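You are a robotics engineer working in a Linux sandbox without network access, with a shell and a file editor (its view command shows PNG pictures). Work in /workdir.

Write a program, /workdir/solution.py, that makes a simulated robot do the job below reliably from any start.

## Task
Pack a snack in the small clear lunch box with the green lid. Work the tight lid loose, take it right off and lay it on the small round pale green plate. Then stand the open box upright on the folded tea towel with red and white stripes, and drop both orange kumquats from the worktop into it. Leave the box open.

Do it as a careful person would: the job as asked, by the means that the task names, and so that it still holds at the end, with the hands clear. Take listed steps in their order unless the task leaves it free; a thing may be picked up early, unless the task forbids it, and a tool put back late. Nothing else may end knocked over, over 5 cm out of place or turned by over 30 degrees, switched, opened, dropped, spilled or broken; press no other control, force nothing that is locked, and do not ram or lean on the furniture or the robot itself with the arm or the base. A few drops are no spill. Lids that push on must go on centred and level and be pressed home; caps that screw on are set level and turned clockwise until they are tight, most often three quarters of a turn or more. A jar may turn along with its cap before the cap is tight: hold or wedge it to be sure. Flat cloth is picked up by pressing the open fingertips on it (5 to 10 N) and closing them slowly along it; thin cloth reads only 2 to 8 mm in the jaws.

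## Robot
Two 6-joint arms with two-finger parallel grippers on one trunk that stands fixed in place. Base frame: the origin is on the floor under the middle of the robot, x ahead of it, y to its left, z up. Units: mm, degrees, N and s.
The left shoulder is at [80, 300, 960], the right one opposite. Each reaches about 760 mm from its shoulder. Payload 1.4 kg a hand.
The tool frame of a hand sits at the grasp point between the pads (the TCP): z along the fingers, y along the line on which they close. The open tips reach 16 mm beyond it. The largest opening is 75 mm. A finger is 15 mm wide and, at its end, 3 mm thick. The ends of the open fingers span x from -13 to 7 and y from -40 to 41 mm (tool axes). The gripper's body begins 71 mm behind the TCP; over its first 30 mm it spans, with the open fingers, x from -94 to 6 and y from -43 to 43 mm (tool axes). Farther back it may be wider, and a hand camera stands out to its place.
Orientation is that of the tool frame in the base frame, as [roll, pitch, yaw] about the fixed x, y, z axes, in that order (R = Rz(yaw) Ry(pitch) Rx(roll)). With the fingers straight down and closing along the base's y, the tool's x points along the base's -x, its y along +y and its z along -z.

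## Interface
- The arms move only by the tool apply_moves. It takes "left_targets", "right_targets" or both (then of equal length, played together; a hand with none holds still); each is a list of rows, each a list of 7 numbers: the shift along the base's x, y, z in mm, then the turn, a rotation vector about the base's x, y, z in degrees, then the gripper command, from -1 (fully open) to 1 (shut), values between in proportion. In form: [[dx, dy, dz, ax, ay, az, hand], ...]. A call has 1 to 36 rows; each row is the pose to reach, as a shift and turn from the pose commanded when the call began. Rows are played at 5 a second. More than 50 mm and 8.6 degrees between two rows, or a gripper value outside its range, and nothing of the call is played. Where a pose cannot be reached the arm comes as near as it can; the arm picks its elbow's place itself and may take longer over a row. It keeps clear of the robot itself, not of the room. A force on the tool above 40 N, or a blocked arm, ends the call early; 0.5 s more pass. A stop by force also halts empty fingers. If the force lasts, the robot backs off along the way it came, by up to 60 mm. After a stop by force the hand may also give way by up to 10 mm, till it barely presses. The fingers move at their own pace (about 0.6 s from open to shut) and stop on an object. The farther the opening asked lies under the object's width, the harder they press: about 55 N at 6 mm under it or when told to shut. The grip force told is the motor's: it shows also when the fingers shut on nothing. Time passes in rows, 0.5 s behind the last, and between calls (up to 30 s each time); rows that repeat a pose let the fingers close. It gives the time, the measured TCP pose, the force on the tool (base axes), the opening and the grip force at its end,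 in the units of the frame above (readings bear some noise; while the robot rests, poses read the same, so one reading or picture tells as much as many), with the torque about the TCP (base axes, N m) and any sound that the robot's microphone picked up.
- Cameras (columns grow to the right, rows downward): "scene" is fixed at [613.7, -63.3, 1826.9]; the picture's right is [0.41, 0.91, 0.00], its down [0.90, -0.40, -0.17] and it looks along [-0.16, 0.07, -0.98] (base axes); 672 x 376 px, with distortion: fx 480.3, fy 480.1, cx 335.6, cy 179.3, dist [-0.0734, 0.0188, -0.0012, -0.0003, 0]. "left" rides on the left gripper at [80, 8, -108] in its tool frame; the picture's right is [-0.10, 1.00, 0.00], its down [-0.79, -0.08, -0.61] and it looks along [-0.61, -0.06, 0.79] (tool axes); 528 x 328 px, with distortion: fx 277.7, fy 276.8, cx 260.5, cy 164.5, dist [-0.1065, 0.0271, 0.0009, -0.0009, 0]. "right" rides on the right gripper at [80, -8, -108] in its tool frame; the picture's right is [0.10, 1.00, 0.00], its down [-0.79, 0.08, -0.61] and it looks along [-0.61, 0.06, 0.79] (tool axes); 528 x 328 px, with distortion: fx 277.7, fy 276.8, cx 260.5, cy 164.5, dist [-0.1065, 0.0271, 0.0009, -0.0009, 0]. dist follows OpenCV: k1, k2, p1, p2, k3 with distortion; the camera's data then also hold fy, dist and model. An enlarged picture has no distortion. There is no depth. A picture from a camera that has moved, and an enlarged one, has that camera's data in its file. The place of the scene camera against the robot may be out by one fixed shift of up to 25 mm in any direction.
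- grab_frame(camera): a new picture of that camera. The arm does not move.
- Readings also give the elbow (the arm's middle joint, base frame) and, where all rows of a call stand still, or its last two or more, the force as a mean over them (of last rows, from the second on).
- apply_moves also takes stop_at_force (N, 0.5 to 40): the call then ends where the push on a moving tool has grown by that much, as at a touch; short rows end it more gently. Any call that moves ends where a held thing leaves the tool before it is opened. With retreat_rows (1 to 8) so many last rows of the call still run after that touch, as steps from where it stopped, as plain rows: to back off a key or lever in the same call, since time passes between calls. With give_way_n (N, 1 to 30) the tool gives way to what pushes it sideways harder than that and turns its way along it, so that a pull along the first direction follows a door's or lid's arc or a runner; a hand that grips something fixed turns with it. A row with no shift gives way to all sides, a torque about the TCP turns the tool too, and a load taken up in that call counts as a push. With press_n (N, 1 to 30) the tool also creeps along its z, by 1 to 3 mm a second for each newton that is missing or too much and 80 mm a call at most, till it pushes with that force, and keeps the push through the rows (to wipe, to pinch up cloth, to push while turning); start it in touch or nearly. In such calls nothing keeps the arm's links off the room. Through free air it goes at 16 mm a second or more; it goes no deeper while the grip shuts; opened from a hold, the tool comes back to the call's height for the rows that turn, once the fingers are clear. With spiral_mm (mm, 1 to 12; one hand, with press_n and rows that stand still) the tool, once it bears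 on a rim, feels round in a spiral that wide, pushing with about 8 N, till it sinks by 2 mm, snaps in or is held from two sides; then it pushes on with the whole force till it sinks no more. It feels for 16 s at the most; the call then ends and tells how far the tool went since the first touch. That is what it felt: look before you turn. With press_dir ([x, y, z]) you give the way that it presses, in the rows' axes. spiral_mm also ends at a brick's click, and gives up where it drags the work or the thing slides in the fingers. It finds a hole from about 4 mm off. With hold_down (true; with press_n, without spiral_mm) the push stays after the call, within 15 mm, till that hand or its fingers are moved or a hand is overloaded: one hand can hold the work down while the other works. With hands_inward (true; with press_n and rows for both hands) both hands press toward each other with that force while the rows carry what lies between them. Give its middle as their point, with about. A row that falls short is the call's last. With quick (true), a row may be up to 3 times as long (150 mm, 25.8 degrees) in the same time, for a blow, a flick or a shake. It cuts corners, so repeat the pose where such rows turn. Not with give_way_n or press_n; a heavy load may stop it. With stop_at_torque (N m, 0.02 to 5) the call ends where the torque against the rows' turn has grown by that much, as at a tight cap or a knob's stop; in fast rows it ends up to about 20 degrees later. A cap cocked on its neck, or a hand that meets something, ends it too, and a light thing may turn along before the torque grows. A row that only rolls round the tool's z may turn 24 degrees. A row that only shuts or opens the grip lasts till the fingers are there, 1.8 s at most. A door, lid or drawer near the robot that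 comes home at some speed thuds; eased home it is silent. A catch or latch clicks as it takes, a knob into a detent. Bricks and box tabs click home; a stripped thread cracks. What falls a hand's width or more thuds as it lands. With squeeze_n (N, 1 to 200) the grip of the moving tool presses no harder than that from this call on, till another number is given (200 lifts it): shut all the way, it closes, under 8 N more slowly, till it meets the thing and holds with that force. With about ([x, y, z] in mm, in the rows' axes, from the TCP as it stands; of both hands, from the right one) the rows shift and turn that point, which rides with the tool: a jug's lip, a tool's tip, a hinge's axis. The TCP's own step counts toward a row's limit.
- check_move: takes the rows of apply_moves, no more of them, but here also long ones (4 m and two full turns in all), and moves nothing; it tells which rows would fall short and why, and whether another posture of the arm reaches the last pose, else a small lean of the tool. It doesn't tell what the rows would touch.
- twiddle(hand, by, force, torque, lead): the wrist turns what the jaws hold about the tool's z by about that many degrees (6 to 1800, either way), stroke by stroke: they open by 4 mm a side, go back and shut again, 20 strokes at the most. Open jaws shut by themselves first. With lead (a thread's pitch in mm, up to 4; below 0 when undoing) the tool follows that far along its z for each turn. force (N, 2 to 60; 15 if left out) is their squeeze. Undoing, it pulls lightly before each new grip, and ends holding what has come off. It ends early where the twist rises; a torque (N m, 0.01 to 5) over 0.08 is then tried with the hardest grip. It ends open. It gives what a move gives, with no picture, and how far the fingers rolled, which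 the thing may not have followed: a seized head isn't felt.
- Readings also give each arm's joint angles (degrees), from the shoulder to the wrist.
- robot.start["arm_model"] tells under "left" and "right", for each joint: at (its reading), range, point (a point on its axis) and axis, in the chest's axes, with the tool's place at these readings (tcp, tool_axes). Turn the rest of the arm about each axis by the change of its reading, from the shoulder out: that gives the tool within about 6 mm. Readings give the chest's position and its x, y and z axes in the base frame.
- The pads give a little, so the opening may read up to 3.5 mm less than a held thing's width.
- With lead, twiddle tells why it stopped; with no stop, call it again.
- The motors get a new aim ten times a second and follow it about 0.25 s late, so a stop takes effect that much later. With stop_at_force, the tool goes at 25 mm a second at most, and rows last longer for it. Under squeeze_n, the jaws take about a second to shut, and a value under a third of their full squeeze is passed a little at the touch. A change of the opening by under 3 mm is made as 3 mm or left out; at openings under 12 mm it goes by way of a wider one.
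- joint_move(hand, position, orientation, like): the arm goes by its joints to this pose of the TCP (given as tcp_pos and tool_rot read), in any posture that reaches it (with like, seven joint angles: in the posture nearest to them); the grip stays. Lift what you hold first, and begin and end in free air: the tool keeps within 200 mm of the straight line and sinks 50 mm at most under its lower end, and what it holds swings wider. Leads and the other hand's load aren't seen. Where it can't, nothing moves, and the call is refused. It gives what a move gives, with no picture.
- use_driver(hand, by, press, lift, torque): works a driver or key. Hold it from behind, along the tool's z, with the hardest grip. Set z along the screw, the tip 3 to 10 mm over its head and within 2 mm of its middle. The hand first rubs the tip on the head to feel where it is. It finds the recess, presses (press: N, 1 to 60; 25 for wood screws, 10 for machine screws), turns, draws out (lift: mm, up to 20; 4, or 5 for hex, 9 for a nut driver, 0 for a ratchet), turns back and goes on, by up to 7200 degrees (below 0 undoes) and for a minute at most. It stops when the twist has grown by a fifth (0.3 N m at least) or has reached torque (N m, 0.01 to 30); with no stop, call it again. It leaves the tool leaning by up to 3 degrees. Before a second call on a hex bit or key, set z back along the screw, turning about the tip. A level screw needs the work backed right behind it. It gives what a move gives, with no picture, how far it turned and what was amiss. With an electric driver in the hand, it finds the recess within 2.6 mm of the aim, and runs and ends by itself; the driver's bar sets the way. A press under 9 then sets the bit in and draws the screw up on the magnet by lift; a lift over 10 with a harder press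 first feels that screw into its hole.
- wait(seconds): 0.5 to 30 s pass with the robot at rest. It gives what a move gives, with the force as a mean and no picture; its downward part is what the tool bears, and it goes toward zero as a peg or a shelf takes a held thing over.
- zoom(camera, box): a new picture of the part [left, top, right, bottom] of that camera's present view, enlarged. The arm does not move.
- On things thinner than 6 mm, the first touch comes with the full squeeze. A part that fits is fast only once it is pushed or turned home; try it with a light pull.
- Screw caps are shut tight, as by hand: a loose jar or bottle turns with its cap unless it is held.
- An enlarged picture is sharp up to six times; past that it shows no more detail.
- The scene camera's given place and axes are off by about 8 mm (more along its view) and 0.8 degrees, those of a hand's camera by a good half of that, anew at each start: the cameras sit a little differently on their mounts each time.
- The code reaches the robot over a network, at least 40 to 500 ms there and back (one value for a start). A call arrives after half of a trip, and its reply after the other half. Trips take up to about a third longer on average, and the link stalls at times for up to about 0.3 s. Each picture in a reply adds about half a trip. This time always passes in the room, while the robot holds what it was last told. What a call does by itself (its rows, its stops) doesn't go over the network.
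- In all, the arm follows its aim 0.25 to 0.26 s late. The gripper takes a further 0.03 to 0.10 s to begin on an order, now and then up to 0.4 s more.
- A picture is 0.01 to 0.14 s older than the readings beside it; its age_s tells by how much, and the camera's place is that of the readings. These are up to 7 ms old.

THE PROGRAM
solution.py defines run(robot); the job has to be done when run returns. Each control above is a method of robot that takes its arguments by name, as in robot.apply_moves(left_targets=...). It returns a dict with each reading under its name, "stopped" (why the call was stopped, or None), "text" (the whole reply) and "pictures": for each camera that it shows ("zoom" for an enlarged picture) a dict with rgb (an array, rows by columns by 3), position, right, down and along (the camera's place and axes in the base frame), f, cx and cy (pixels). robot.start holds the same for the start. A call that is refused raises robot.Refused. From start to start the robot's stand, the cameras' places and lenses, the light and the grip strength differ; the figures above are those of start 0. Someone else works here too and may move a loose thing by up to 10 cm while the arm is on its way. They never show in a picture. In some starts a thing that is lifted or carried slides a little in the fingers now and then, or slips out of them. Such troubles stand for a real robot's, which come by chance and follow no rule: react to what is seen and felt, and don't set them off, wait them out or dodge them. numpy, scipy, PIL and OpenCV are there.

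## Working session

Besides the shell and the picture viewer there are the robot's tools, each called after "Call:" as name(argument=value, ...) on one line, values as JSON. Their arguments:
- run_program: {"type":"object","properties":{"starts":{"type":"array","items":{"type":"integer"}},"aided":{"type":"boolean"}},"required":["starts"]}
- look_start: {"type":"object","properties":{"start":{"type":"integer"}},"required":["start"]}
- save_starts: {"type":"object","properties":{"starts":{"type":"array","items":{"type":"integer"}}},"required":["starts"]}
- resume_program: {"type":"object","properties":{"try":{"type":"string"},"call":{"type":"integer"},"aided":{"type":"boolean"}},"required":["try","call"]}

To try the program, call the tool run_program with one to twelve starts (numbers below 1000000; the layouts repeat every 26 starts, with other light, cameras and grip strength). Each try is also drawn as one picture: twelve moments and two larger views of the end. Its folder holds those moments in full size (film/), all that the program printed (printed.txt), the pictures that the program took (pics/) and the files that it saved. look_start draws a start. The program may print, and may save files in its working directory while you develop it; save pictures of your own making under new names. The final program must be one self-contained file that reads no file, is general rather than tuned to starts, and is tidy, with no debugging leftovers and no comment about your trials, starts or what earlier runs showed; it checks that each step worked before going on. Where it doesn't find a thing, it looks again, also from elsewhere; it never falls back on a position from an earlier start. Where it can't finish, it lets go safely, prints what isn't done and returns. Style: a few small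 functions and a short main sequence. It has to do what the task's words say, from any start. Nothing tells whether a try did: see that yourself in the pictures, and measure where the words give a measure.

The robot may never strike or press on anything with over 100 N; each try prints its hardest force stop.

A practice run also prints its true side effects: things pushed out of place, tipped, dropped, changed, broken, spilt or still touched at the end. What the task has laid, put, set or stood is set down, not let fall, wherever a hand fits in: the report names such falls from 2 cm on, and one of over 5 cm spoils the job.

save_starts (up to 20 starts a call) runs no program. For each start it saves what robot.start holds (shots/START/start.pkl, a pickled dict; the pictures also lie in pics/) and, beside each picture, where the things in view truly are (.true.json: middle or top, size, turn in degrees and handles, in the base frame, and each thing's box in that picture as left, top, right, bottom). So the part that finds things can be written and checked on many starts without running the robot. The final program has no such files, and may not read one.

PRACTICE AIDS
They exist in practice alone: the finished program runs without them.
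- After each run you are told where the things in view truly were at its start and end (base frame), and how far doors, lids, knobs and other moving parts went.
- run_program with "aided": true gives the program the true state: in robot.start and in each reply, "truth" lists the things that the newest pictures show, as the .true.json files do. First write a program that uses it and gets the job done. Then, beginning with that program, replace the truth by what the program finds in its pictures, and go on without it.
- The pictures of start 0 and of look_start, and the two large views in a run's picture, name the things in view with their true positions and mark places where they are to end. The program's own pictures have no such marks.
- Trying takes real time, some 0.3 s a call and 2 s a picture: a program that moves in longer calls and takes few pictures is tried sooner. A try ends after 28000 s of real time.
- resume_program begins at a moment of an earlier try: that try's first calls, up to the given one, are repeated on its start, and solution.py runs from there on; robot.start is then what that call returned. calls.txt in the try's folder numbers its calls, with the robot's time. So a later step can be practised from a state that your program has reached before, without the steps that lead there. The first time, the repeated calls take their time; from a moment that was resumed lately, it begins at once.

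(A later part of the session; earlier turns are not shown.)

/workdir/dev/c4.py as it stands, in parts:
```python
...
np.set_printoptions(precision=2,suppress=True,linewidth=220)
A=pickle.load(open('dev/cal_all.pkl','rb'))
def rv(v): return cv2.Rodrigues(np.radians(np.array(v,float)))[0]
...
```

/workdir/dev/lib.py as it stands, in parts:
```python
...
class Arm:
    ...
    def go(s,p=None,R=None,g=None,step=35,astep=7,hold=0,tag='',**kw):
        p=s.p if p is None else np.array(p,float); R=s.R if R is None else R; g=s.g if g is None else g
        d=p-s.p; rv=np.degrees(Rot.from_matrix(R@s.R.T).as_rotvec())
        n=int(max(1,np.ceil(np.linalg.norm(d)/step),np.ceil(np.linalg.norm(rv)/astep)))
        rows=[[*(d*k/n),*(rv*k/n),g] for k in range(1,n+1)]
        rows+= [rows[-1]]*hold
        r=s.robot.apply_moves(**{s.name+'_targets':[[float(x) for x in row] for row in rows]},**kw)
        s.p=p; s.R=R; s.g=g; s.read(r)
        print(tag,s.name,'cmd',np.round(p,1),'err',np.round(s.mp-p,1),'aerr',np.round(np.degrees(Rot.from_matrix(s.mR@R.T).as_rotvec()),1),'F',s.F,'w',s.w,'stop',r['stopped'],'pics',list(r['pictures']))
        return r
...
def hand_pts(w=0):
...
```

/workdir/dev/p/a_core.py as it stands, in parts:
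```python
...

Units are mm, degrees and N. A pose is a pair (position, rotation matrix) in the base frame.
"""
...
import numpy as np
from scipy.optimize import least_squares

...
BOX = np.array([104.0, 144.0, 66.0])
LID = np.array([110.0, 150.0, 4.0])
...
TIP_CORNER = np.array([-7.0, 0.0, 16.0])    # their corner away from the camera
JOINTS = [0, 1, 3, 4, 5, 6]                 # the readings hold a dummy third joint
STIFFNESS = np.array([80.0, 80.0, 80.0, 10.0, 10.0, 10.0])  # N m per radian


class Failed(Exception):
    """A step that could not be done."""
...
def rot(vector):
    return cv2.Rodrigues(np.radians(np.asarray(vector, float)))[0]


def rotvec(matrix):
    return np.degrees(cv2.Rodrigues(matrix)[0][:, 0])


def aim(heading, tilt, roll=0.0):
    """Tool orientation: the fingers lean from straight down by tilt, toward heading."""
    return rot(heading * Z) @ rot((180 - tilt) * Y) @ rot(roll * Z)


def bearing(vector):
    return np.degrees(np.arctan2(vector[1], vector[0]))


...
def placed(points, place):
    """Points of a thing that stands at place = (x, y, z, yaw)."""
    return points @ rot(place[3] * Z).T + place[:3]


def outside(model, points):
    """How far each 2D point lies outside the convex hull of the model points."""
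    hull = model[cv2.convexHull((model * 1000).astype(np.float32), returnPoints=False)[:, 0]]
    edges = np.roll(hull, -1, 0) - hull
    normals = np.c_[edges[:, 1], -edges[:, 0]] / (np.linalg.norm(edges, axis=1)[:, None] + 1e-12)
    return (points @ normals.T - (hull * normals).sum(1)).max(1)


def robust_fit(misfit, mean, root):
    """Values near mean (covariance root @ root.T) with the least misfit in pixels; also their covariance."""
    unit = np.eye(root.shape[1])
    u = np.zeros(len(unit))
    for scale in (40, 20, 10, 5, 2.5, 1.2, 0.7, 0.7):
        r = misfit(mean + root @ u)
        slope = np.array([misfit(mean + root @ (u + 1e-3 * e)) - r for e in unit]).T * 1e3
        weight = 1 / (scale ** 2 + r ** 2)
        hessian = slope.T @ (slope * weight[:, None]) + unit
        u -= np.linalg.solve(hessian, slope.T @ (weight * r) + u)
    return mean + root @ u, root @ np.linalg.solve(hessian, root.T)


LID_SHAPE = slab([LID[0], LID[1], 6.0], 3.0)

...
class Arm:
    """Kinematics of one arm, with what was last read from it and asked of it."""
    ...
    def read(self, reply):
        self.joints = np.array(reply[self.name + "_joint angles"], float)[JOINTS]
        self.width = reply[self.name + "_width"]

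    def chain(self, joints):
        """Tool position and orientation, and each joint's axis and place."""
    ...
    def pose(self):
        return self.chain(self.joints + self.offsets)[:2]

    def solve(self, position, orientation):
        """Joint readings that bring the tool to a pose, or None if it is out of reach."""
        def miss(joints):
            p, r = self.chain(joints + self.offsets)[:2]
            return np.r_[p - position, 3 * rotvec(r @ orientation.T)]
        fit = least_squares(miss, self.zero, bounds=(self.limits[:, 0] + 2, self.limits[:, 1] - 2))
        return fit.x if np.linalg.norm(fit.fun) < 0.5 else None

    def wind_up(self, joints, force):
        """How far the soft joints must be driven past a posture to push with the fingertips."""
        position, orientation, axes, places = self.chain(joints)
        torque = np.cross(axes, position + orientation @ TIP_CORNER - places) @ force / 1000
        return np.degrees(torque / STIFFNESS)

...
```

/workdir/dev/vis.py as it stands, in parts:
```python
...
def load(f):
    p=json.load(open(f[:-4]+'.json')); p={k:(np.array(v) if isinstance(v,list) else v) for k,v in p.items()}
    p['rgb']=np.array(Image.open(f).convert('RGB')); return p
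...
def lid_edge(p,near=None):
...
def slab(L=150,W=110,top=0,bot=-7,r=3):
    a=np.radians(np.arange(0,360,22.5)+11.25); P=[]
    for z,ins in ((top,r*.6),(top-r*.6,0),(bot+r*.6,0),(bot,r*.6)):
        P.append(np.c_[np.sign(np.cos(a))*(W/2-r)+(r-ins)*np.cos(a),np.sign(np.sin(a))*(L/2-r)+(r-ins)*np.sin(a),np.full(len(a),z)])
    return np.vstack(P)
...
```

```bash
cd /workdir && cat > dev/p/b_body.py <<'E'


class Body:
    """Both arms of the robot, moved by true poses."""

    def __init__(self, robot):
        self.robot = robot
        self.arms = self.left, self.right = [Arm(robot.start, name) for name in ("left", "right")]
        self.heard = ""

    def note(self, reply):
        self.heard += " ".join(line for line in reply["text"].splitlines() if line.startswith("heard"))
        return reply

    def play(self, commands, openings, step=30.0, least=1, **options):
        """Drive arms to joint commands and jaws to openings; tells whether the move ran to its end."""
        goals = {arm: (commands.get(arm, arm.command), openings.get(arm, arm.opening))
                 for arm in self.arms if arm in commands or arm in openings}
        strides = np.abs(np.diff([arm.rows(*goal, 8) for arm, goal in goals.items()], axis=1, prepend=0))
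        pace = max(np.linalg.norm(strides[..., :3], axis=2).max() / step,
                   np.linalg.norm(strides[..., 3:6], axis=2).max() / min(7.0, step / 3))
        count = max(least, int(8 * pace) + 1)
        if count > 35:
            half = {arm: (arm.command + goal[0]) / 2 for arm, goal in goals.items()}
            return self.play(half, openings, step, **options) and self.play(commands, {}, step, **options)
        targets = {}
        for arm, goal in goals.items():
            rows = arm.rows(*goal, count).tolist()
            targets[arm.name + "_targets"] = rows + rows[-1:]
            arm.command, arm.opening = goal
        reply = self.note(self.robot.apply_moves(**targets, **options))
        for arm in self.arms:
            arm.read(reply)
            if reply["stopped"]:
                arm.command = arm.joints.copy()
        return not reply["stopped"]

    def move(self, poses, opening=None, within=None, **options):
        """Move hands to poses through free air; with within, go on till they are that near."""
        goals = {arm: arm.reach(*pose) for arm, pose in poses.items()}
        openings = {} if opening is None else dict.fromkeys(poses, opening)
        for _ in range(5):
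            ways = {arm: goal - arm.joints for arm, goal in goals.items()}
            commands = {arm: arm.command_for(goal) for arm, goal in goals.items()}
            if not self.play(commands, openings, **options):
                raise Failed("a move was stopped")
            for arm in goals:
                arm.learn_lag(ways[arm])
            if within is None or all(arm.miss(goal) < within for arm, goal in goals.items()):
                break

    def jaws(self, arm, opening, squeeze=200, least=3):
        self.play({}, {arm: opening}, least=least, squeeze_n=squeeze)
        return arm.width
E
python3 - <<'E'
s=open('/workdir/dev/p/a_core.py').read()
s=s.replace('''    def wind_up(''','''    def reach(self, position, orientation):
        joints = self.solve(position, orientation)
        if joints is None:
            raise Failed(f"the {self.name} hand cannot reach {np.round(position)}")
        return joints

    def miss(self, joints):
        """Distance of the tool from where these readings would put it."""
        return np.linalg.norm(self.chain(joints)[0] - self.chain(self.joints)[0])

    def command_for(self, joints):
        """The command that ends at these readings in spite of friction."""
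        way = joints - self.joints
        lag = np.where(way > 0, self.lag[1], self.lag[0])
        return joints + np.where(abs(way) > STILL, lag, self.command - self.joints)

    def learn_lag(self, way):
        for i in np.flatnonzero(abs(way) > STILL):
            self.lag[int(way[i] > 0), i] = np.clip(self.command[i] - self.joints[i], -MAX_LAG, MAX_LAG)

    def wind_up(''')
s=s.replace('''  # N m per radian
''','''  # N m per radian
STILL, MAX_LAG = 0.12, 2.5                  # joint angles: too small to bother with; most that friction holds back
''')
open('/workdir/dev/p/a_core.py','w').write(s)
E
cat > dev/p/c_sight.py <<'E'


# ---------------------------------------------------------------- pictures

def lens(picture):
    matrix = np.array([[picture["f"], 0, picture["cx"]], [0, picture.get("fy", picture["f"]), picture["cy"]], [0, 0, 1]])
    return matrix, np.array(picture.get("dist", np.zeros(5)), float)


def rays(picture, pixels):
    """Pixels as points on the plane one unit in front of the camera."""
    return cv2.undistortPointsIter(np.reshape(pixels, (-1, 1, 2)).astype(float), *lens(picture),
                                   None, None, (3, 20, 1e-6))[:, 0]


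def smooth(picture):
    return cv2.split(cv2.GaussianBlur(picture["rgb"].astype(np.float32), (0, 0), 0.7))


def lid_colour(picture):
    red, green, blue = smooth(picture)
    score = green - np.maximum(red, blue)
    return score, (score > 0.2 * (green + 8)) & (score > 12)


def patches(mask, least):
    """The connected parts of a mask with at least so many pixels, each as a mask."""
    mask = cv2.morphologyEx(mask.astype(np.uint8), cv2.MORPH_OPEN, np.ones((3, 3)))
    count, labels, stats, _ = cv2.connectedComponentsWithStats(mask)
    return [labels == i for i in range(1, count) if stats[i, cv2.CC_STAT_AREA] >= least]


def outline(score, patch, count=70):
    """Points on the edge of a patch, put to a fraction of a pixel where the score falls to half."""
    contours = cv2.findContours(patch.astype(np.uint8), cv2.RETR_EXTERNAL, cv2.CHAIN_APPROX_NONE)[0]
    points = max(contours, key=len)[:, 0].astype(float)
    along = np.roll(points, -3, 0) - np.roll(points, 3, 0)
    normals = np.c_[-along[:, 1], along[:, 0]] / (np.linalg.norm(along, axis=1)[:, None] + 1e-9)
    keep = np.flatnonzero((points > 5).all(1) & (points < np.array(patch.shape[::-1]) - 6).all(1))
    keep = keep[::max(1, len(keep) // count)]
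    steps = np.arange(-4, 4.01, 0.25)
    across = (points[keep, None] + normals[keep, None] * steps[:, None]).astype(np.float32)
    profile = cv2.remap(score, across[..., 0], across[..., 1], cv2.INTER_LINEAR)
    low, high = profile[:, -4:].mean(1)[:, None], profile[:, 2:10].max(1)[:, None] * 0.96
    share = np.clip((profile - low) / np.maximum(high - low, 1), 0, 1)
    share[np.arange(len(steps)) < share.argmax(1)[:, None]] = 1
    return points[keep] + normals[keep] * (share.sum(1) * 0.25 - 4.125)[:, None]


class Sight:
    """The cameras, and a running estimate of how far they and the joints are from their readings.

    Each picture of the lid, whose size is known, refines that estimate together with the lid's place.
    """

    OFFSETS = {"left": np.r_[0:6], "right": np.r_[6:12]}
    MOUNTS = {"left": np.r_[12:18], "right": np.r_[18:24], "scene": np.r_[24:30]}
    PLAY, PLACE = np.r_[30:36], np.r_[36:40]
    DOUBT = np.r_[[0.8, 1, 1.2, 2, 2, 2.5] * 2, [4.5, 4.5, 4.5, 0.45, 0.45, 0.45] * 2, 15, 15, 15, 0.6, 0.6, 0.6,
                  0.25, 0.06, 0.06, 0.1, 0.3, 0.25, 60, 60, 60, 20]
    DRIFT = 0.08

    def __init__(self, body):
        self.body = body
        self.mounts = {}
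        for name, picture in body.robot.start["pictures"].items():
            position, axes = picture["position"], np.c_[picture["right"], picture["down"], picture["along"]]
            if name != "scene":
                tool, turn = getattr(body, name).pose()
                position, axes = turn.T @ (position - tool), turn.T @ axes
            self.mounts[name] = position, rot(rotvec(axes))
        self.state = np.zeros(len(self.DOUBT))
        self.spread = np.diag(self.DOUBT ** 2)

    @property
    def lid(self):
        return self.state[self.PLACE].copy()

    @property
    def worktop(self):
        return self.lid[2] - LID[2] - BOX[2]

    def grab(self, camera):
        return self.body.note(self.body.robot.grab_frame(camera=camera))["pictures"][camera]

    def camera(self, name, state=None):
        """True position and axes of a camera."""
        state = self.state if state is None else state
        mount = state[self.MOUNTS[name]]
        position, axes = self.mounts[name][0] + mount[:3], rot(mount[3:]) @ self.mounts[name][1]
        if name == "scene":
            return position, axes
        arm = getattr(self.body, name)
        tool, turn = arm.chain(arm.joints + state[self.OFFSETS[name]] + state[self.PLAY])[:2]
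        return tool + turn @ position, turn @ axes

    def view(self, name, points, state=None):
        position, axes = self.camera(name, state)
        seen = (points - position) @ axes
        return seen[:, :2] / np.maximum(seen[:, 2:], 1)

    def on_level(self, name, seen, height):
        """Where rays of a camera meet a level plane."""
        position, axes = self.camera(name)
        ways = np.c_[seen, np.ones(len(seen))] @ axes.T
        return position + ways * ((height - position[2]) / np.minimum(ways[:, 2], -1e-3))[:, None]

    def forget(self, part, value):
        self.spread[part, :] = self.spread[:, part] = 0
        self.spread[part, part] = self.DOUBT[part] ** 2
        self.state[part] = value

    def refine(self, name):
        """Take in a camera's picture of the lid; tells whether the lid was there and fitted."""
        picture = self.grab(name)
        score, mask = lid_colour(picture)
        expected = self.view(name, placed(LID_SHAPE, self.lid))
        near = [patch for patch in patches(mask, 150)
                if outside(expected, rays(picture, np.argwhere(patch).mean(0)[::-1]))[0] < 0.15]
        if not near:
            return False
        seen = rays(picture, outline(score, max(near, key=lambda patch: score[patch].sum())))

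        def misfit(state):
            return outside(self.view(name, placed(LID_SHAPE, state[self.PLACE]), state), seen) * picture["f"]

        self.forget(self.PLAY, 0)
        if name in self.OFFSETS:
            self.spread[self.OFFSETS[name], self.OFFSETS[name]] += self.DRIFT ** 2
        state, spread = robust_fit(misfit, self.state, np.linalg.cholesky(self.spread))
        self.last = misfit(state)
        if np.mean(abs(misfit(state)) < 1.2) < 0.6:
            return False
        self.state, self.spread = state, (spread + spread.T) / 2
        for arm in self.body.arms:
            arm.offsets = state[self.OFFSETS[arm.name]]
        return True

    def first_guess(self):
        """The lid's place from its size in the scene picture."""
        picture = self.grab("scene")
        score, mask = lid_colour(picture)
        found = patches(mask, 400)
        if not found:
            return None
        seen = rays(picture, outline(score, max(found, key=lambda patch: score[patch].sum())))
        position = self.camera("scene")[0]
        below = self.on_level("scene", seen, position[2] - 1000)
        centre, sides, angle = cv2.minAreaRect(below[:, :2].astype(np.float32))
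        yaw = (angle + (90 if sides[0] > sides[1] else 0) + 90) % 180 - 90
        return np.r_[position + (np.r_[centre, below[0, 2]] - position) * LID[1] / max(sides), yaw]

    def vantage(self, arm, target, orientation, distance):
        """The tool pose with this orientation from which the hand's camera sees target above the fingers."""
        position, axes = self.mounts[arm.name]
        ray = orientation @ axes @ [0, -0.32, 0.95]
        return target - distance * ray - orientation @ position, orientation
E
cat > dev/k4.py <<'E'
import sys,pickle,time
sys.path.insert(0,'dev')
exec(''.join(open('dev/p/'+f).read() for f in ('a_core.py','b_body.py','c_sight.py')))
import lib
np.set_printoptions(precision=0,suppress=True,linewidth=200)
class Rb:
    def __init__(s,k): s.start=pickle.load(open(f'shots/{k}/start.pkl','rb'))
    def grab_frame(s,camera): return s.start
if __name__=='__main__':
  import json,glob
  for k in range(26):
    b=Body(Rb(k)); s=Sight(b); g=s.first_guess(); s.forget(s.PLACE,g); ok=s.refine('scene')
    t=[t for t in json.load(open(glob.glob(f'shots/{k}/pics/*scene.true.json')[0]))['things'] if t['name']=='food box lid'][0]['centre']
    print(k,g-np.r_[t[:2],940,0],s.lid-np.r_[t[:2],940,0],ok,np.median(abs(s.last)).round(2))
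  for a in b.arms:
    for daz,t,roll in ((-10,5,0),(30,25,0),(10,60,90),(10,50,-90),(30,60,90),(0,70,-90),(-20,45,-90)):
      out=[]
      for tg in ([620,-130,940],[620,-30,940],[720,-130,940],[550,-230,940],[550,60,940]):
        tg=np.array(tg,float); az=bearing(tg-a.points[0])
        p,R=s.vantage(a,tg,aim(az-daz*a.side,t,roll*a.side),290); q=a.solve(p,R)
        out.append((p.round(),int((p+lib.hand_pts()@R.T)[:,2].min()),q is not None))
      print(a.name,daz,t,roll,*out)
E
python3 dev/k4.py
```

```text
0 [11.  5. 20.  0.] [11.  4. 20.  0.] True 0.09
1 [ 6.  1. 11. -0.] [11.  2.  8. -0.] True 0.07
2 [ -2. -23.  33.  -0.] [  2. -21.  30.  -0.] True 0.06
3 [ 4.  3. 19.  0.] [ 6. -5. 20.  0.] True 0.2
4 [32. 18. 37.  1.] [33. 16. 33.  1.] True 0.09
5 [ 2.  1. 20. -0.] [12.  4. 15. -0.] True 0.11
6 [-17.   3.  22.  -1.] [-12.  -2.  18.  -0.] True 0.08
7 [  2. -10.  16.   0.] [ 6. -7. 12.  0.] True 0.15
8 [-6. 16. 18. -1.] [ 0. 18. 13. -0.] True 0.11
9 [ -3. -12.  12.   1.] [  1. -10.  11.   1.] True 0.06
10 [-5. -6. 33. -0.] [ -3. -10.  29.  -0.] True 0.08
11 [-8.  9. 21. -0.] [-3. 11. 20. -0.] True 0.13
12 [-4. -6. 18. -0.] [ 3. -7.  8.  0.] True 0.08
13 [-1. -3. 12.  0.] [ 5.  5. 13.  0.] True 0.06
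14 [  8. -10.  21.   0.] [  8. -13.  19.   0.] True 0.07
15 [-3. -4. 22. -0.] [-3. -4. 23. -0.] True 0.14
16 [14.  7. 24.  1.] [13.  9. 25.  1.] True 0.13
17 [-5. 10. 16. -0.] [ 0.  9. 13. -0.] True 0.08
18 [-2.  0. 24.  0.] [ 7. -3. 18.  0.] True 0.09
19 [ 8. 22. 19. -0.] [ 7. 28. 20. -0.] True 0.09
20 [-16.   1.  19.   0.] [-12.   0.  17.   0.] True 0.08
21 [-3.  4. 14.  0.] [-2.  9. 10. -0.] True 0.11
22 [-14.  18.  34.  -0.] [-5. 16. 29. -0.] True 0.1
23 [-8. -7. 35. -1.] [ -4. -10.  26.  -0.] True 0.06
24 [-0. -9.  3. -0.] [  4. -11.   2.  -0.] True 0.06
25 [-17.   6.  18.   0.] [-16.  16.  20.   0.] True 0.16
left -10 5 0 (array([ 593., -115., 1105.]), 1088, False) (array([ 592.,  -18., 1105.]), 1088, False) (array([ 692., -117., 1105.]), 1088, False) (array([ 526., -211., 1105.]), 1088, False) (array([ 521.,   69., 1105.]), 1088, False)
left 30 25 0 (array([ 588.,  -51., 1084.]), 1067, False) (array([ 579.,   45., 1084.]), 1067, False) (array([ 682.,  -54., 1084.]), 1067, False) (array([ 532., -147., 1084.]), 1067, False) (array([ 503.,  131., 1084.]), 1067, False)
left 10 60 90 (array([ 535.,  -13., 1024.]), 1013, True) (array([ 521.,   76., 1024.]), 1013, True) (array([ 626.,  -20., 1024.]), 1013, True) (array([ 486., -100., 1024.]), 1013, True) (array([ 443.,  158., 1024.]), 1013, True)
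left 10 50 -90 (array([ 521.,  -46., 1047.]), 1033, True) (array([ 512.,   41., 1047.]), 1033, True) (array([ 615.,  -54., 1047.]), 1033, False) (array([ 467., -131., 1047.]), 1033, True) (array([ 437.,  122., 1047.]), 1033, True)
left 30 60 90 (array([ 580.,    9., 1024.]), 1013, False) (array([ 563.,  103., 1024.]), 1013, False) (array([ 669.,    6., 1024.]), 1013, True) (array([ 534.,  -86., 1024.]), 1013, False) (array([ 483.,  189., 1024.]), 1013, False)
left 0 70 -90 (array([485., -47., 996.]), 978, True) (array([476.,  36., 996.]), 978, True) (array([579., -58., 996.]), 978, True) (array([ 431., -126.,  996.]), 978, True) (array([402., 114., 996.]), 978, True)
left -20 45 -90 (array([ 502., -110., 1057.]), 1043, True) (array([ 500.,  -24., 1057.]), 1043, True) (array([ 601., -119., 1057.]), 1043, False) (array([ 437., -190., 1057.]), 1043, True) (array([ 430.,   56., 1057.]), 1043, True)
right -10 5 0 (array([ 591., -137., 1104.]), 1087, False) (array([ 592.,  -41., 1104.]), 1087, False) (array([ 691., -136., 1104.]), 1087, False) (array([ 520., -232., 1104.]), 1087, False) (array([ 525.,   44., 1104.]), 1087, False)
right 30 25 0 (array([ 565., -194., 1084.]), 1066, False) (array([ 576., -101., 1084.]), 1066, False) (array([ 662., -191., 1084.]), 1066, False) (array([ 486., -284., 1084.]), 1066, False) (array([ 519.,  -18., 1084.]), 1066, False)
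right 10 60 90 (array([ 501., -208., 1026.]), 1015, True) (array([ 514., -125., 1026.]), 1015, True) (array([ 597., -203., 1026.]), 1015, True) (array([ 420., -289., 1026.]), 1015, True) (array([ 463.,  -53., 1026.]), 1015, True)
right 10 50 -90 (array([ 498., -175., 1044.]), 1031, True) (array([ 506.,  -93., 1044.]), 1031, True) (array([ 596., -169., 1044.]), 1031, True) (array([ 423., -256., 1044.]), 1031, True) (array([ 450.,  -23., 1044.]), 1031, True)
right 30 60 90 (array([ 534., -244., 1026.]), 1015, False) (array([ 553., -156., 1026.]), 1015, False) (array([ 630., -240., 1026.]), 1015, False) (array([ 448., -330., 1026.]), 1015, False) (array([ 507.,  -76., 1026.]), 1015, False)
right 0 70 -90 (array([ 466., -161.,  993.]), 975, True) (array([472., -84., 993.]), 975, True) (array([ 564., -154.,  993.]), 975, True) (array([ 393., -237.,  993.]), 975, True) (array([415., -21., 993.]), 975, True)
right -20 45 -90 (array([ 502., -108., 1055.]), 1041, True) (array([ 500.,  -27., 1055.]), 1041, True) (array([ 603., -103., 1055.]), 1041, True) (array([ 436., -190., 1055.]), 1041, True) (array([ 431.,   41., 1055.]), 1041, True)
```

```bash
cd /workdir && cat > dev/k5.py <<'E'
import sys,pickle,time,json,glob
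sys.path.insert(0,'dev')
exec(open('dev/k4.py').read().split("if __name__")[0])
import vis
np.set_printoptions(precision=2,suppress=True,linewidth=200)
for nm in ('new','old'):
  out=[]
  for k in range(26):
    b=Body(Rb(k)); s=Sight(b); p=s.grab('scene'); score,mask=lid_colour(p)
    pa=max(patches(mask,400),key=lambda m:score[m].sum())
    uv=outline(score,pa) if nm=='new' else vis.lid_edge(p)
    seen=rays(p,uv)
    t=[t for t in json.load(open(glob.glob(f'shots/{k}/pics/*scene.true.json')[0]))['things'] if t['name']=='food box lid'][0]['centre']
    f=lambda x:outside(s.view('scene',placed(slab([x[3],x[4],6],3),np.r_[x[:2],940,x[2]])),seen)*p['f']
    x,_=robust_fit(f,np.r_[t[:2],0,110,150],np.diag([30,30,5,10,10.]))
    out.append(np.r_[x[3:],x[4]-x[3],np.median(abs(f(x)))])
  print(nm,np.mean(out,0),np.std(out,0)/5)
A=pickle.load(open('dev/cal_all.pkl','rb'))
for nm in ('new','old'):
 for s_ in A:
  out=[]
  for d in A[s_]['data']:
    p=d['pic']; score,mask=lid_colour(p); pa=max(patches(mask,400),key=lambda m:score[m].sum())
    seen=rays(p,outline(score,pa,150)) if nm=='new' else d['xy']
    lid=[t for t in A[s_]['start']['truth'] if t['name']=='food box lid'][0]['centre']
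    _,R,c=d['fit']
    def f(x):
        cc=(placed(slab([x[6],150,x[7]],x[8]),np.r_[lid[:2],940,0])-c-x[:3])@(rot(x[3:6])@R)
        return outside(cc[:,:2]/cc[:,2:],seen)*p['f']
    x,_=robust_fit(f,np.r_[np.zeros(6),110,6,3],np.diag([10,10,10,3,3,3,3,2,2.]))
    out.append(np.r_[x[6:],np.median(abs(f(x)))])
  print(nm,s_,np.mean(out,0),np.std(out,0)/6)
E
python3 dev/k5.py
```

```text
new [112.09 152.9   40.81   0.07] [0.24 0.25 0.14 0.  ]
old [111.88 152.72  40.84   0.07] [0.25 0.26 0.16 0.  ]
new 0 [109.24   6.82   3.11   0.11] [0.21 0.08 0.08 0.  ]
new 1 [109.25   6.89   2.91   0.12] [0.13 0.08 0.08 0.  ]
new 2 [109.26   6.72   3.11   0.11] [0.19 0.07 0.09 0.  ]
old 0 [109.18   6.85   3.07   0.12] [0.21 0.08 0.07 0.  ]
old 1 [109.29   6.83   2.93   0.12] [0.13 0.08 0.08 0.  ]
old 2 [109.25   6.71   3.06   0.12] [0.19 0.07 0.09 0.  ]
```

```bash
cd /workdir && cat > dev/k6.py <<'E'
import sys,pickle,time,json,glob
sys.path.insert(0,'dev')
exec(open('dev/k4.py').read().split("if __name__")[0])
np.set_printoptions(precision=2,suppress=True,linewidth=200)
A=pickle.load(open('dev/cal_all.pkl','rb'))
for s_ in A:
  rb=Rb(0); rb.start=A[s_]['start']; b=Body(rb); s=Sight(b)
  lid=[t for t in rb.start['truth'] if t['name']=='food box lid'][0]['centre']
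  for a in b.arms:
    ds=[d for d in A[s_]['data'] if d['hand']==a.name]
    for d in ds:
        p=d['pic']; score,mask=lid_colour(p); pa=max(patches(mask,400),key=lambda m:score[m].sum()); d['seen']=rays(p,outline(score,pa,30))
    n=len(ds); O=s.OFFSETS[a.name]; M=s.MOUNTS[a.name]
    def f(x,only=None):
        sh=placed(slab(np.array([109.25,150,6.8])*x[12]/150,3.1),np.r_[lid[:2],x[13],0]); r=[]
        for i,d in enumerate(ds):
            st=np.zeros(40); st[O]=x[:6]; st[M]=x[6:12]; st[s.PLAY[[0,4]]]=x[14+2*i:16+2*i]; a.joints=np.array(d['q'])[JOINTS]
            r.append(outside(s.view(a.name,sh,st),d['seen'])*d['pic']['f'])
        return np.concatenate(r)
    x,C=robust_fit(f,np.r_[np.zeros(12),151,940,np.zeros(2*n)],np.diag(np.r_[s.DOUBT[O],s.DOUBT[M],4,6,[.25,.3]*n]))
    print(s_,a.name,x[:14],np.sqrt(np.diag(C))[12:14],np.median(abs(f(x))).round(2),x[14::2].std().round(2),x[15::2].std().round(2))
E
time python3 dev/k6.py
```

```text
0 left [  0.24   0.07   0.25  -0.53  -0.15   1.52   4.51  -1.49  -3.28  -0.81  -0.14  -0.01 147.61 939.1 ] [0.4  1.17] 0.29 0.16 0.19
0 right [ -0.87   0.98   0.16   1.3   -0.64   3.06  -0.02   0.42  -1.36   0.33  -0.14   0.09 150.14 930.5 ] [0.32 0.98] 0.3 0.16 0.34
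1 left [ -0.75   0.22   0.98   0.63  -2.03  -2.3   -3.85  -2.34  -3.3   -0.04  -0.89   0.12 152.14 931.  ] [0.31 1.22] 0.25 0.19 0.25
1 right [ -0.87   0.93  -0.04   2.05  -0.85   1.79   1.36   3.53   5.69  -0.4    0.36  -0.02 151.52 931.69] [0.35 0.92] 0.29 0.16 0.33
2 left [  0.56   4.21  -3.36   3.19   3.64  -2.62   5.83  -8.24   3.44  -0.12  -1.08   0.27 147.53 928.03] [0.41 1.46] 0.44 0.29 0.29
2 right [  1.03  -0.65   0.32  -0.43   2.06  -1.77   2.65  -1.13   0.55  -0.02   0.03  -0.04 148.57 941.32] [0.31 1.03] 0.37 0.17 0.26
real	0m7.087s
user	0m10.992s
sys	0m0.210s
```

```bash
cd /workdir && sed -i 's/LID_SHAPE = slab(\[LID\[0\], LID\[1\], 6.0\], 3.0)/LID_SHAPE = slab([LID[0] - 0.5, LID[1], 6.5], 3.0)/' dev/p/a_core.py && sed -i 's/(share.sum(1) \* 0.25 - 4.125)/(share.sum(1) * 0.25 - 4.125 - BLEED)/; s/^def lens(picture):/BLEED = 0.4  # pixels by which a bright thing spreads over a dark ground\n\n\ndef lens(picture):/' dev/p/c_sight.py && cat > dev/k7.py <<'E'
exec(open('dev/k4.py').read().split("if __name__")[0])
b=Body(Rb(0)); s=Sight(b)
for daz,t,roll in ((0,35,0),(0,45,0),(25,40,0),(25,50,0),(-25,45,0),(10,60,90),(15,70,90),(20,75,90),(0,70,-90),(-20,55,-90),(-25,65,-90),(0,50,45)):
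    out=[]
    for a in b.arms:
      for tg in ([620,-130,940],[620,-30,940],[720,-130,940],[550,-230,940],[550,60,940],[555,-130,940]):
        tg=np.array(tg,float); az=bearing(tg-a.points[0])
        p,R=s.vantage(a,tg,aim(az-daz*a.side,t,roll*a.side),280); q=a.solve(p,R)
        out.append(int(q is not None))
    print(daz,t,roll,p.round(),int((p+lib.hand_pts()@R.T)[:,2].min()),out)
E
python3 dev/k7.py
```

```text
0 35 0 [ 461. -165. 1060.] 1043 [0, 0, 0, 0, 1, 0, 1, 1, 0, 1, 1, 1]
0 45 0 [ 443. -171. 1041.] 1025 [1, 1, 0, 0, 1, 1, 1, 1, 1, 1, 1, 1]
25 40 0 [ 477. -208. 1051.] 1035 [0, 0, 0, 0, 1, 0, 1, 1, 0, 1, 1, 1]
25 50 0 [ 465. -220. 1030.] 1015 [1, 1, 0, 0, 1, 1, 1, 1, 1, 1, 1, 1]
-25 45 0 [ 436. -120. 1041.] 1025 [0, 1, 0, 0, 1, 1, 1, 1, 0, 1, 1, 1]
10 60 90 [ 444. -206. 1020.] 1009 [1, 1, 1, 1, 1, 1, 1, 1, 1, 1, 1, 1]
15 70 90 [ 441. -222.  996.] 977 [1, 1, 1, 1, 1, 1, 1, 1, 1, 1, 1, 1]
20 75 90 [ 446. -234.  983.] 957 [1, 1, 1, 1, 1, 1, 1, 1, 1, 1, 1, 1]
0 70 -90 [ 411. -166.  991.] 973 [1, 1, 1, 1, 1, 1, 1, 1, 1, 1, 1, 1]
-20 55 -90 [ 426. -115. 1028.] 1015 [1, 1, 1, 1, 1, 1, 1, 1, 1, 1, 1, 1]
-25 65 -90 [ 415. -102. 1004.] 993 [1, 1, 1, 1, 1, 1, 1, 1, 1, 1, 1, 1]
0 50 45 [ 441. -181. 1035.] 1019 [1, 1, 0, 1, 1, 1, 1, 1, 1, 1, 1, 1]
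```

```bash
cd /workdir && python3 - <<'E'
s=open('dev/p/c_sight.py').read()
i=s.index("    def refine(self, name):"); j=s.index("    def vantage(")
s=s[:i]+'''    def take_in(self, name, picture, seen):
        """Refine the estimate with the lid's outline as a camera saw it; tells whether it fitted."""
        def misfit(state):
            return outside(self.view(name, placed(LID_SHAPE, state[self.PLACE]), state), seen) * picture["f"]

        self.forget(self.PLAY, 0)
        if name in self.OFFSETS:
            self.spread[self.OFFSETS[name], self.OFFSETS[name]] += self.DRIFT ** 2
        state, spread = robust_fit(misfit, self.state, np.linalg.cholesky(self.spread))
        self.last = misfit(state)
        if np.mean(abs(misfit(state)) < 1.2) < 0.55:
            return False
        self.state, self.spread = state, (spread + spread.T) / 2
        for arm in self.body.arms:
            arm.offsets = state[self.OFFSETS[arm.name]]
        return True

    def refine(self, name):
        """Look at the lid, where it is thought to be, with a hand's camera."""
        picture = self.grab(name)
        score, mask = lid_colour(picture)
        expected = self.view(name, placed(LID_SHAPE, self.lid))
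        near = [patch for patch in patches(mask, 150)
                if outside(expected, rays(picture, np.argwhere(patch).mean(0)[::-1]))[0] < 0.15]
        return bool(near) and self.take_in(
            name, picture, rays(picture, outline(score, max(near, key=lambda patch: score[patch].sum()))))

    def find_lid(self, height_known=True):
        """Find the lid anew in the scene picture; gives its place, or None."""
        picture = self.grab("scene")
        score, mask = lid_colour(picture)
        eye = self.camera("scene")[0]
        for patch in sorted(patches(mask, 400), key=lambda patch: -score[patch].sum())[:2]:
            seen = rays(picture, outline(score, patch))
            points = self.on_level("scene", seen, self.lid[2] if height_known else eye[2] - 1000)
            centre, sides, angle = cv2.minAreaRect(points[:, :2].astype(np.float32))
            place = np.r_[centre, points[0, 2], (angle + 90 * (sides[0] < sides[1])) % 180 - 90]
            kept = self.state.copy(), self.spread.copy()
            if height_known:
                self.forget(self.PLACE[[0, 1, 3]], place[[0, 1, 3]])
            else:
                place[:3] = eye + (place[:3] - eye) * LID[1] / max(sides)
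                self.forget(self.PLACE, place)
            if self.take_in("scene", picture, seen):
                return self.lid
            self.state, self.spread = kept
        return None

    def front_edge(self):
        """The x of the worktop's front edge: where the dark top begins, on the robot's side of the box."""
        picture = self.grab("scene")
        xs, ys = self.lid[0] + np.arange(-260.0, -30), self.lid[1] + np.arange(-350.0, 450, 4)
        grid = np.stack([*np.meshgrid(xs, ys), np.full((len(ys), len(xs)), self.worktop)], -1)
        grey = np.log(10 + sample(picture, self.view("scene", grid.reshape(-1, 3))).mean(1)).reshape(len(ys), -1)
        steps = np.nan_to_num(grey[:, :-6] - grey[:, 6:]).clip(-0.5, 0.5)
        return xs[3 + steps.mean(0).argmax()]

'''+s[j:]
s=s.replace('''def smooth(picture):''','''def sample(picture, seen):
    """The colours along rays; NaN outside the picture."""
    pixels = cv2.projectPoints(np.c_[seen, np.ones(len(seen))], np.zeros(3), np.zeros(3), *lens(picture))[0][:, 0]
    return np.stack([map_coordinates(plane, pixels.T[::-1], order=1, cval=np.nan) for plane in smooth(picture)], -1)


def smooth(picture):''')
open('dev/p/c_sight.py','w').write(s)
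s=open('dev/p/a_core.py').read()
s=s.replace("from scipy.optimize","from scipy.ndimage import map_coordinates\nfrom scipy.optimize")
open('dev/p/a_core.py','w').write(s)
E
cat > dev/k4.py <<'E'
import sys,pickle,time,json,glob
sys.path.insert(0,'dev')
exec(''.join(open('dev/p/'+f).read() for f in ('a_core.py','b_body.py','c_sight.py')))
import lib
np.set_printoptions(precision=1,suppress=True,linewidth=200)
class Rb:
    def __init__(s,k): s.start=pickle.load(open(f'shots/{k}/start.pkl','rb'))
    def grab_frame(s,camera): return s.start
def truth(k): return json.load(open(glob.glob(f'shots/{k}/pics/*scene.true.json')[0]))['things']
if __name__=='__main__':
  for k in range(26):
    b=Body(Rb(k)); s=Sight(b); g=s.find_lid(False)
    t=[t for t in truth(k) if t['name']=='food box lid'][0]['centre']
    e=g-np.r_[t[:2],940,0]
    print(k,e,np.median(abs(s.last)).round(2),s.front_edge()-e[0], s.find_lid()-g)
E
python3 dev/k4.py
```

```text
0 [11.1  2.7 12.7  0.1] 0.11 501.0 [-0.5 -1.7  0.2  0. ]
1 [15.3  9.5 -1.7 -0.3] 0.08 497.0 [ 2.1 -0.1  1.1  0. ]
2 [  4.8 -20.3  22.   -0.2] 0.06 500.0 [ 1.6  1.1  0.8 -0. ]
3 [ 5.1 -5.  12.2  0.2] 0.22 503.0 [ 1.4 -5.5  1.6 -0. ]
4 [34.2 14.4 24.6  0.6] 0.09 500.0 [-0.9 -0.4 -0.1  0. ]
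5 [19.   2.9 -2.1 -0.3] 0.13 492.0 [ 5.7  2.2  2.5 -0. ]
6 [-6.7 -3.2  9.2 -0.5] 0.08 489.0 [ 1.  -1.3  1.2  0. ]
7 [ 7.7 -8.1  3.6  0.3] 0.14 498.0 [ 2.3  2.6  0.1 -0. ]
8 [ 6.1 16.9  4.4 -0.5] 0.11 499.0 [ 8.8  1.2  1.3 -0. ]
9 [ 6.9 -9.8  2.8  0.8] 0.07 494.0 [ 1.   4.6  0.8 -0. ]
10 [-2.  -9.4 20.3 -0.3] 0.07 500.0 [-0.3  1.7  0.5  0. ]
11 [-2.3  9.7 12.  -0.2] 0.12 499.0 [ 2.4  2.   0.3 -0. ]
12 [  4.4 -11.1  -1.1   0.1] 0.07 497.0 [ 2.1  0.5  0.5 -0. ]
13 [11.1 -1.7  4.9  0.5] 0.07 486.0 [ 1.9  0.5  1.4 -0. ]
14 [ 12.2 -14.8   8.5   0.4] 0.07 485.0 [-0.7 -0.7 -0.2  0. ]
15 [-3.  -3.6 15.8 -0.2] 0.16 502.0 [-0.1  0.3  0.   0. ]
16 [13.3 10.3 17.5  0.6] 0.15 501.0 [-1.3  2.5  0.3 -0. ]
17 [ 4.1 11.1  4.  -0.4] 0.08 497.0 [1.7 5.8 1.  0. ]
18 [ 9.6 -5.3  8.7  0.4] 0.09 485.0 [ 1.1 -0.6  1.1  0. ]
19 [ 7.4 32.3 12.8 -0.4] 0.1 502.0 [-0.4  3.3  1.7 -0. ]
20 [-10.4   1.1   8.8   0.2] 0.08 499.0 [ 1.1 -0.7  0.3  0. ]
21 [ 1.7 11.8  2.1 -0.2] 0.13 496.0 [ 0.   2.7  1.1 -0. ]
22 [ 1.7 16.6 12.7 -0.1] 0.12 496.0 [ 5.1 -1.5  2.4  0. ]
23 [  0.8 -12.3  16.7  -0.5] 0.07 491.0 [ 0.   0.1  0.1 -0. ]
24 [ 13.6 -11.6  -6.8  -0.2] 0.07 488.0 [ 0.2 -0.6  0.9  0. ]
25 [-16.2  18.9  12.8   0.1] 0.19 498.0 [ 0.6  6.   2.4 -0. ]
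```

```bash
cd /workdir && python3 - <<'E'
s=open('dev/p/c_sight.py').read()
i=s.index("    def find_lid(self"); j=s.index("    def front_edge(")
s=s[:i]+'''    def register(self):
        """Tie the scene camera to the lid, whose distance is told by its size."""
        picture = self.grab("scene")
        score, mask = lid_colour(picture)
        eye = self.camera("scene")[0]
        for patch in sorted(patches(mask, 400), key=lambda patch: -score[patch].sum())[:1]:
            seen = rays(picture, outline(score, patch))
            place, length = rectangle(self.on_level("scene", seen, eye[2] - 1000))
            self.state[self.PLACE] = np.r_[eye + (place[:3] - eye) * LID[1] / length, place[3]]
            return self.take_in("scene", picture, seen)
        return False

    def fit(self, name, picture, seen, shape, guess):
        """The level place of a shape that best matches an outline, and the outline's misfit in pixels."""
        def misfit(place):
            return outside(self.view(name, placed(shape, place)), seen) * picture["f"]
        place = robust_fit(misfit, guess, np.diag([40.0, 40, 0, 20])[:, [0, 1, 3]])[0]
        return place, misfit(place)

    def find_lid(self):
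        """Find the lid anew, on the box, in the scene picture; gives its place, or None."""
        picture = self.grab("scene")
        score, mask = lid_colour(picture)
        for patch in sorted(patches(mask, 400), key=lambda patch: -score[patch].sum())[:2]:
            seen = rays(picture, outline(score, patch))
            place, misfit = self.fit("scene", picture, seen, LID_SHAPE,
                                     rectangle(self.on_level("scene", seen, self.lid[2]))[0])
            if np.mean(abs(misfit) < 1.2) > 0.55:
                self.forget(self.PLACE[[0, 1, 3]], place[[0, 1, 3]], [2.0, 2.0, 1.0])
                return place
        return None

'''+s[j:]
s=s.replace('''    def forget(self, part, value):
        self.spread[part, :] = self.spread[:, part] = 0
        self.spread[part, part] = self.DOUBT[part] ** 2
''','''    def forget(self, part, value, doubt):
        self.spread[part, :] = self.spread[:, part] = 0
        self.spread[part, part] = np.square(doubt)
''').replace("self.forget(self.PLAY, 0)","self.forget(self.PLAY, 0, self.DOUBT[self.PLAY])").replace("15, 15, 15, 0.6, 0.6, 0.6","15, 15, 15, 0.05, 0.05, 0.6")
open('dev/p/c_sight.py','w').write(s)
s=open('dev/p/a_core.py').read()
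s=s.replace('''def robust_fit(''','''def rectangle(points):
    """The place of the least rectangle round level points, with its long side along y; and its length."""
    centre, sides, angle = cv2.minAreaRect(points[:, :2].astype(np.float32))
    return np.r_[centre, points[0, 2], (angle + 90 * (sides[0] < sides[1])) % 180 - 90], max(sides)


def robust_fit(''')
open('dev/p/a_core.py','w').write(s)
s=open('dev/k4.py').read()
s=s.replace("g=s.find_lid(False)","s.register(); g=s.lid")
open('dev/k4.py','w').write(s)
E
python3 dev/k4.py | head -8
cat > dev/p/d_open.py <<'E'


# ---------------------------------------------------------------- opening the box

def rest(body, *arms):
    """Bring hands up and back, out of the scene camera's way."""
    body.move({arm: (np.array([340.0, 310 * arm.side, 1030]), aim(0, 30)) for arm in arms or body.arms})


def calibrate(body):
    """Look at the lid from several sides with each hand, to learn where the hands truly are."""
    for _ in range(3):
        for arm in body.arms:
            arm.offsets = np.zeros(6)
        sight = Sight(body)
        if not sight.register():
            continue
        good = []
        for arm in body.arms:
            for turn, tilt, roll in ((-25, 65, -90), (0, 55, 0), (25, 55, 0), (15, 70, 90)):
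                heading = bearing(sight.lid[:3] - arm.points[0]) - turn * arm.side
                pose = sight.vantage(arm, sight.lid[:3], aim(heading, tilt, roll * arm.side), 280)
                if arm.solve(*pose) is not None:
                    body.move({arm: pose}, opening=0)
                    good += [arm] * sight.refine(arm.name)
            rest(body, arm)
        before, after = sight.lid, sight.find_lid()
        if after is not None and np.linalg.norm(after - before) < 4 and min(map(good.count, body.arms)) >= 3:
            return sight
    raise Failed("the box with the green lid was not seen well enough")


def end_wall(lid, arm, along, below):
    """A point on the box's end wall on this arm's side, and the wall's outward normal."""
    point = placed(np.array([along, arm.side * BOX[1] / 2, -LID[2] - below]), lid)
    return point, rot(lid[3] * Z) @ Y * arm.side


def touching(point, orientation):
    """The tool pose that puts the fingertips' corner at a point."""
    return point - orientation @ TIP_CORNER, orientation


def squeeze(body, holds, force, **options):
    """Press the fingertips on the box from both ends; holds gives each arm's (point, normal, orientation)."""
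    commands = {}
    for arm, (point, normal, orientation) in holds.items():
        joints = arm.reach(*touching(point, orientation))
        commands[arm] = arm.command_for(joints + arm.wind_up(joints, -force * normal))
    if not body.play(commands, {}, step=12, **options):
        raise Failed("the squeeze on the box was stopped")


def stand_off(body, holds, out, up=0.0, back=0.0, **options):
    body.move({arm: touching(point + out * normal + up * Z - back * X, orientation)
               for arm, (point, normal, orientation) in holds.items()}, **options)


def drag_box(body, lid, goal):
    """Slide the box from one place to another between the fingertips of both hands."""
    def holds(place):
        return {arm: (*end_wall(place, arm, -8, 22), aim(lid[3] - 55 * arm.side, 55)) for arm in body.arms}

    stand_off(body, holds(lid), 30, 75, 20, opening=0)
    stand_off(body, holds(lid), 16, within=3)
    squeeze(body, holds(lid), 4)
    squeeze(body, holds(goal), 4)
    stand_off(body, holds(goal), 18, 4, step=12)
    stand_off(body, holds(goal), 35, 75, 25)


def pry_holds(body, lid, lead):
    """Fingertips just under the lid's rim at both ends, jaws upright, as level as the wrists allow."""
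    holds = {}
    for arm, toe in zip(body.arms, (68, 60)):
        point, normal = end_wall(lid, arm, 16 - BOX[0] / 2, 9)
        for tilt in range(94, 78, -1):
            roll = (lead - (tilt - 90) * np.sin(np.radians(toe))) / np.cos(np.radians(toe))
            orientation = aim(lid[3] - toe * arm.side, tilt, (90 - roll) * arm.side)
            if arm.solve(*touching(point + 16 * normal, orientation)) is not None:
                break
        holds[arm] = point, normal, orientation
    return holds
E
cat > dev/t_dbg.py <<'E'


np.set_printoptions(precision=1,suppress=True,linewidth=200)
_grab=Sight.grab
TRUTH={}
def grab(self,camera):
    r=self.body.note(self.body.robot.grab_frame(camera=camera))
    for t in r.get('truth',[]):
        if 'centre' in t: TRUTH[t['name']]=t
    return r['pictures'][camera]
Sight.grab=grab
def tb(): return ' '.join('%s %s y%.0f t%.0f'%(n[-3:],TRUTH[n]['centre'],TRUTH[n]['yaw']+90,TRUTH[n]['tilt']) for n in ('food box','food box lid') if n in TRUTH)
def tips(body,holds):
    out=[]
    for a,(pt,n,T) in holds.items():
        p,R=a.pose(); out.append('%s d%s a%s w%.1f'%(a.name[0],p+R@TIP_CORNER-pt,rotvec(R@T.T),a.width))
    return ' | '.join(out)
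_play=Body.play
NCALL=[0]
def play(self,*a,**k):
    NCALL[0]+=1
    ok=_play(self,*a,**k)
    if not ok: print('STOPPED',self.last_text)
    return ok
Body.play=play
_note=Body.note
def note(self,r):
    self.last_text=r['stopped']; self.reply=r
    h=[l for l in r['text'].splitlines() if l.startswith('heard')]
    if h: print('   ',h,r.get('time'))
    return _note(self,r)
Body.note=note
E
cat > dev/t1.py <<'E'
def run(robot):
    body=Body(robot); rest(body); sight=calibrate(body)
    print('lid',sight.lid,tb(),'\n',sight.state[:30],'\nlag',body.left.lag.round(2).tolist(),body.right.lag.round(2).tolist())
    edge=sight.front_edge(); lid=sight.lid; goal=np.r_[edge+10+BOX[0]/2,lid[1],lid[2],0]
    print('edge',edge)
    drag_box(body,lid,goal)
    lid=sight.find_lid(); print('goal',goal,'lid',lid,tb())
    H=pry_holds(body,lid,4)
    for a in body.arms: T=H[a][2]; print(a.name,'tilt',np.degrees(np.arccos(-T[2,2])).round(),'lead',np.degrees(np.arcsin(T[:,1]@H[a][1]*np.sign(T[2,1]))).round(1))
    stand_off(body,H,30,55,20)
    for a in body.arms: print(a.name,sight.refine(a.name),np.median(abs(sight.last)).round(2),sight.lid,a.offsets)
    H=pry_holds(body,sight.lid,4)
    n=NCALL[0]; stand_off(body,H,15,within=2); print('calls',NCALL[0]-n,tips(body,H))
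    for a in body.arms: print(a.name,sight.refine(a.name),np.median(abs(sight.last)).round(2),sight.lid,a.offsets)
    print(tb(),tips(body,H))
    H=pry_holds(body,sight.lid,4)
    n=NCALL[0]; stand_off(body,H,12,within=1.5); print('calls',NCALL[0]-n,tips(body,H))
    squeeze(body,H,3)
    for P in (5,8,11,14,17):
        squeeze(body,H,P); print('P',P,tips(body,H),body.reply['left_wrist_force'],body.reply['right_wrist_force'])
        body.play({},dict.fromkeys(body.arms,20),least=8); print('  open',tips(body,H))
        sight.grab('left'); sight.grab('right'); print('  ',tb())
        body.play({},dict.fromkeys(body.arms,0),least=4)
        if 'pop' in body.heard: break
    stand_off(body,H,15,step=12)
    print('end',sight.find_lid(),tb())
E
cat > dev/mk.sh <<'E'
#!/bin/sh
cd /workdir; cat dev/p/*.py "$@" > solution.py; python3 -m py_compile solution.py
E
chmod +x dev/mk.sh; dev/mk.sh dev/t_dbg.py dev/t1.py
```

```text
0 [11.7  4.6 12.5  0.1] 0.11 501.0 [-0.  0.  0.  0.]
1 [19.4  6.3 -3.6 -0.3] 0.09 496.0 [ 0. -0.  0.  0.]
2 [  6.2 -21.7  20.6  -0.2] 0.08 499.0 [-0. -0.  0.  0.]
3 [ 2.9  1.1 10.4  0.3] 0.25 503.0 [ 0.  0.  0. -0.]
4 [35.6 15.3 24.7  0.6] 0.1 500.0 [ 0. -0.  0.  0.]
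5 [10.1 -0.2 -5.7 -0.3] 0.15 491.0 [ 0. -0.  0.  0.]
6 [-9.  -1.2  7.  -0.5] 0.08 489.0 [ 0. -0.  0. -0.]
7 [  4.4 -11.6   3.5   0.3] 0.16 498.0 [ 0.  0.  0. -0.]
```

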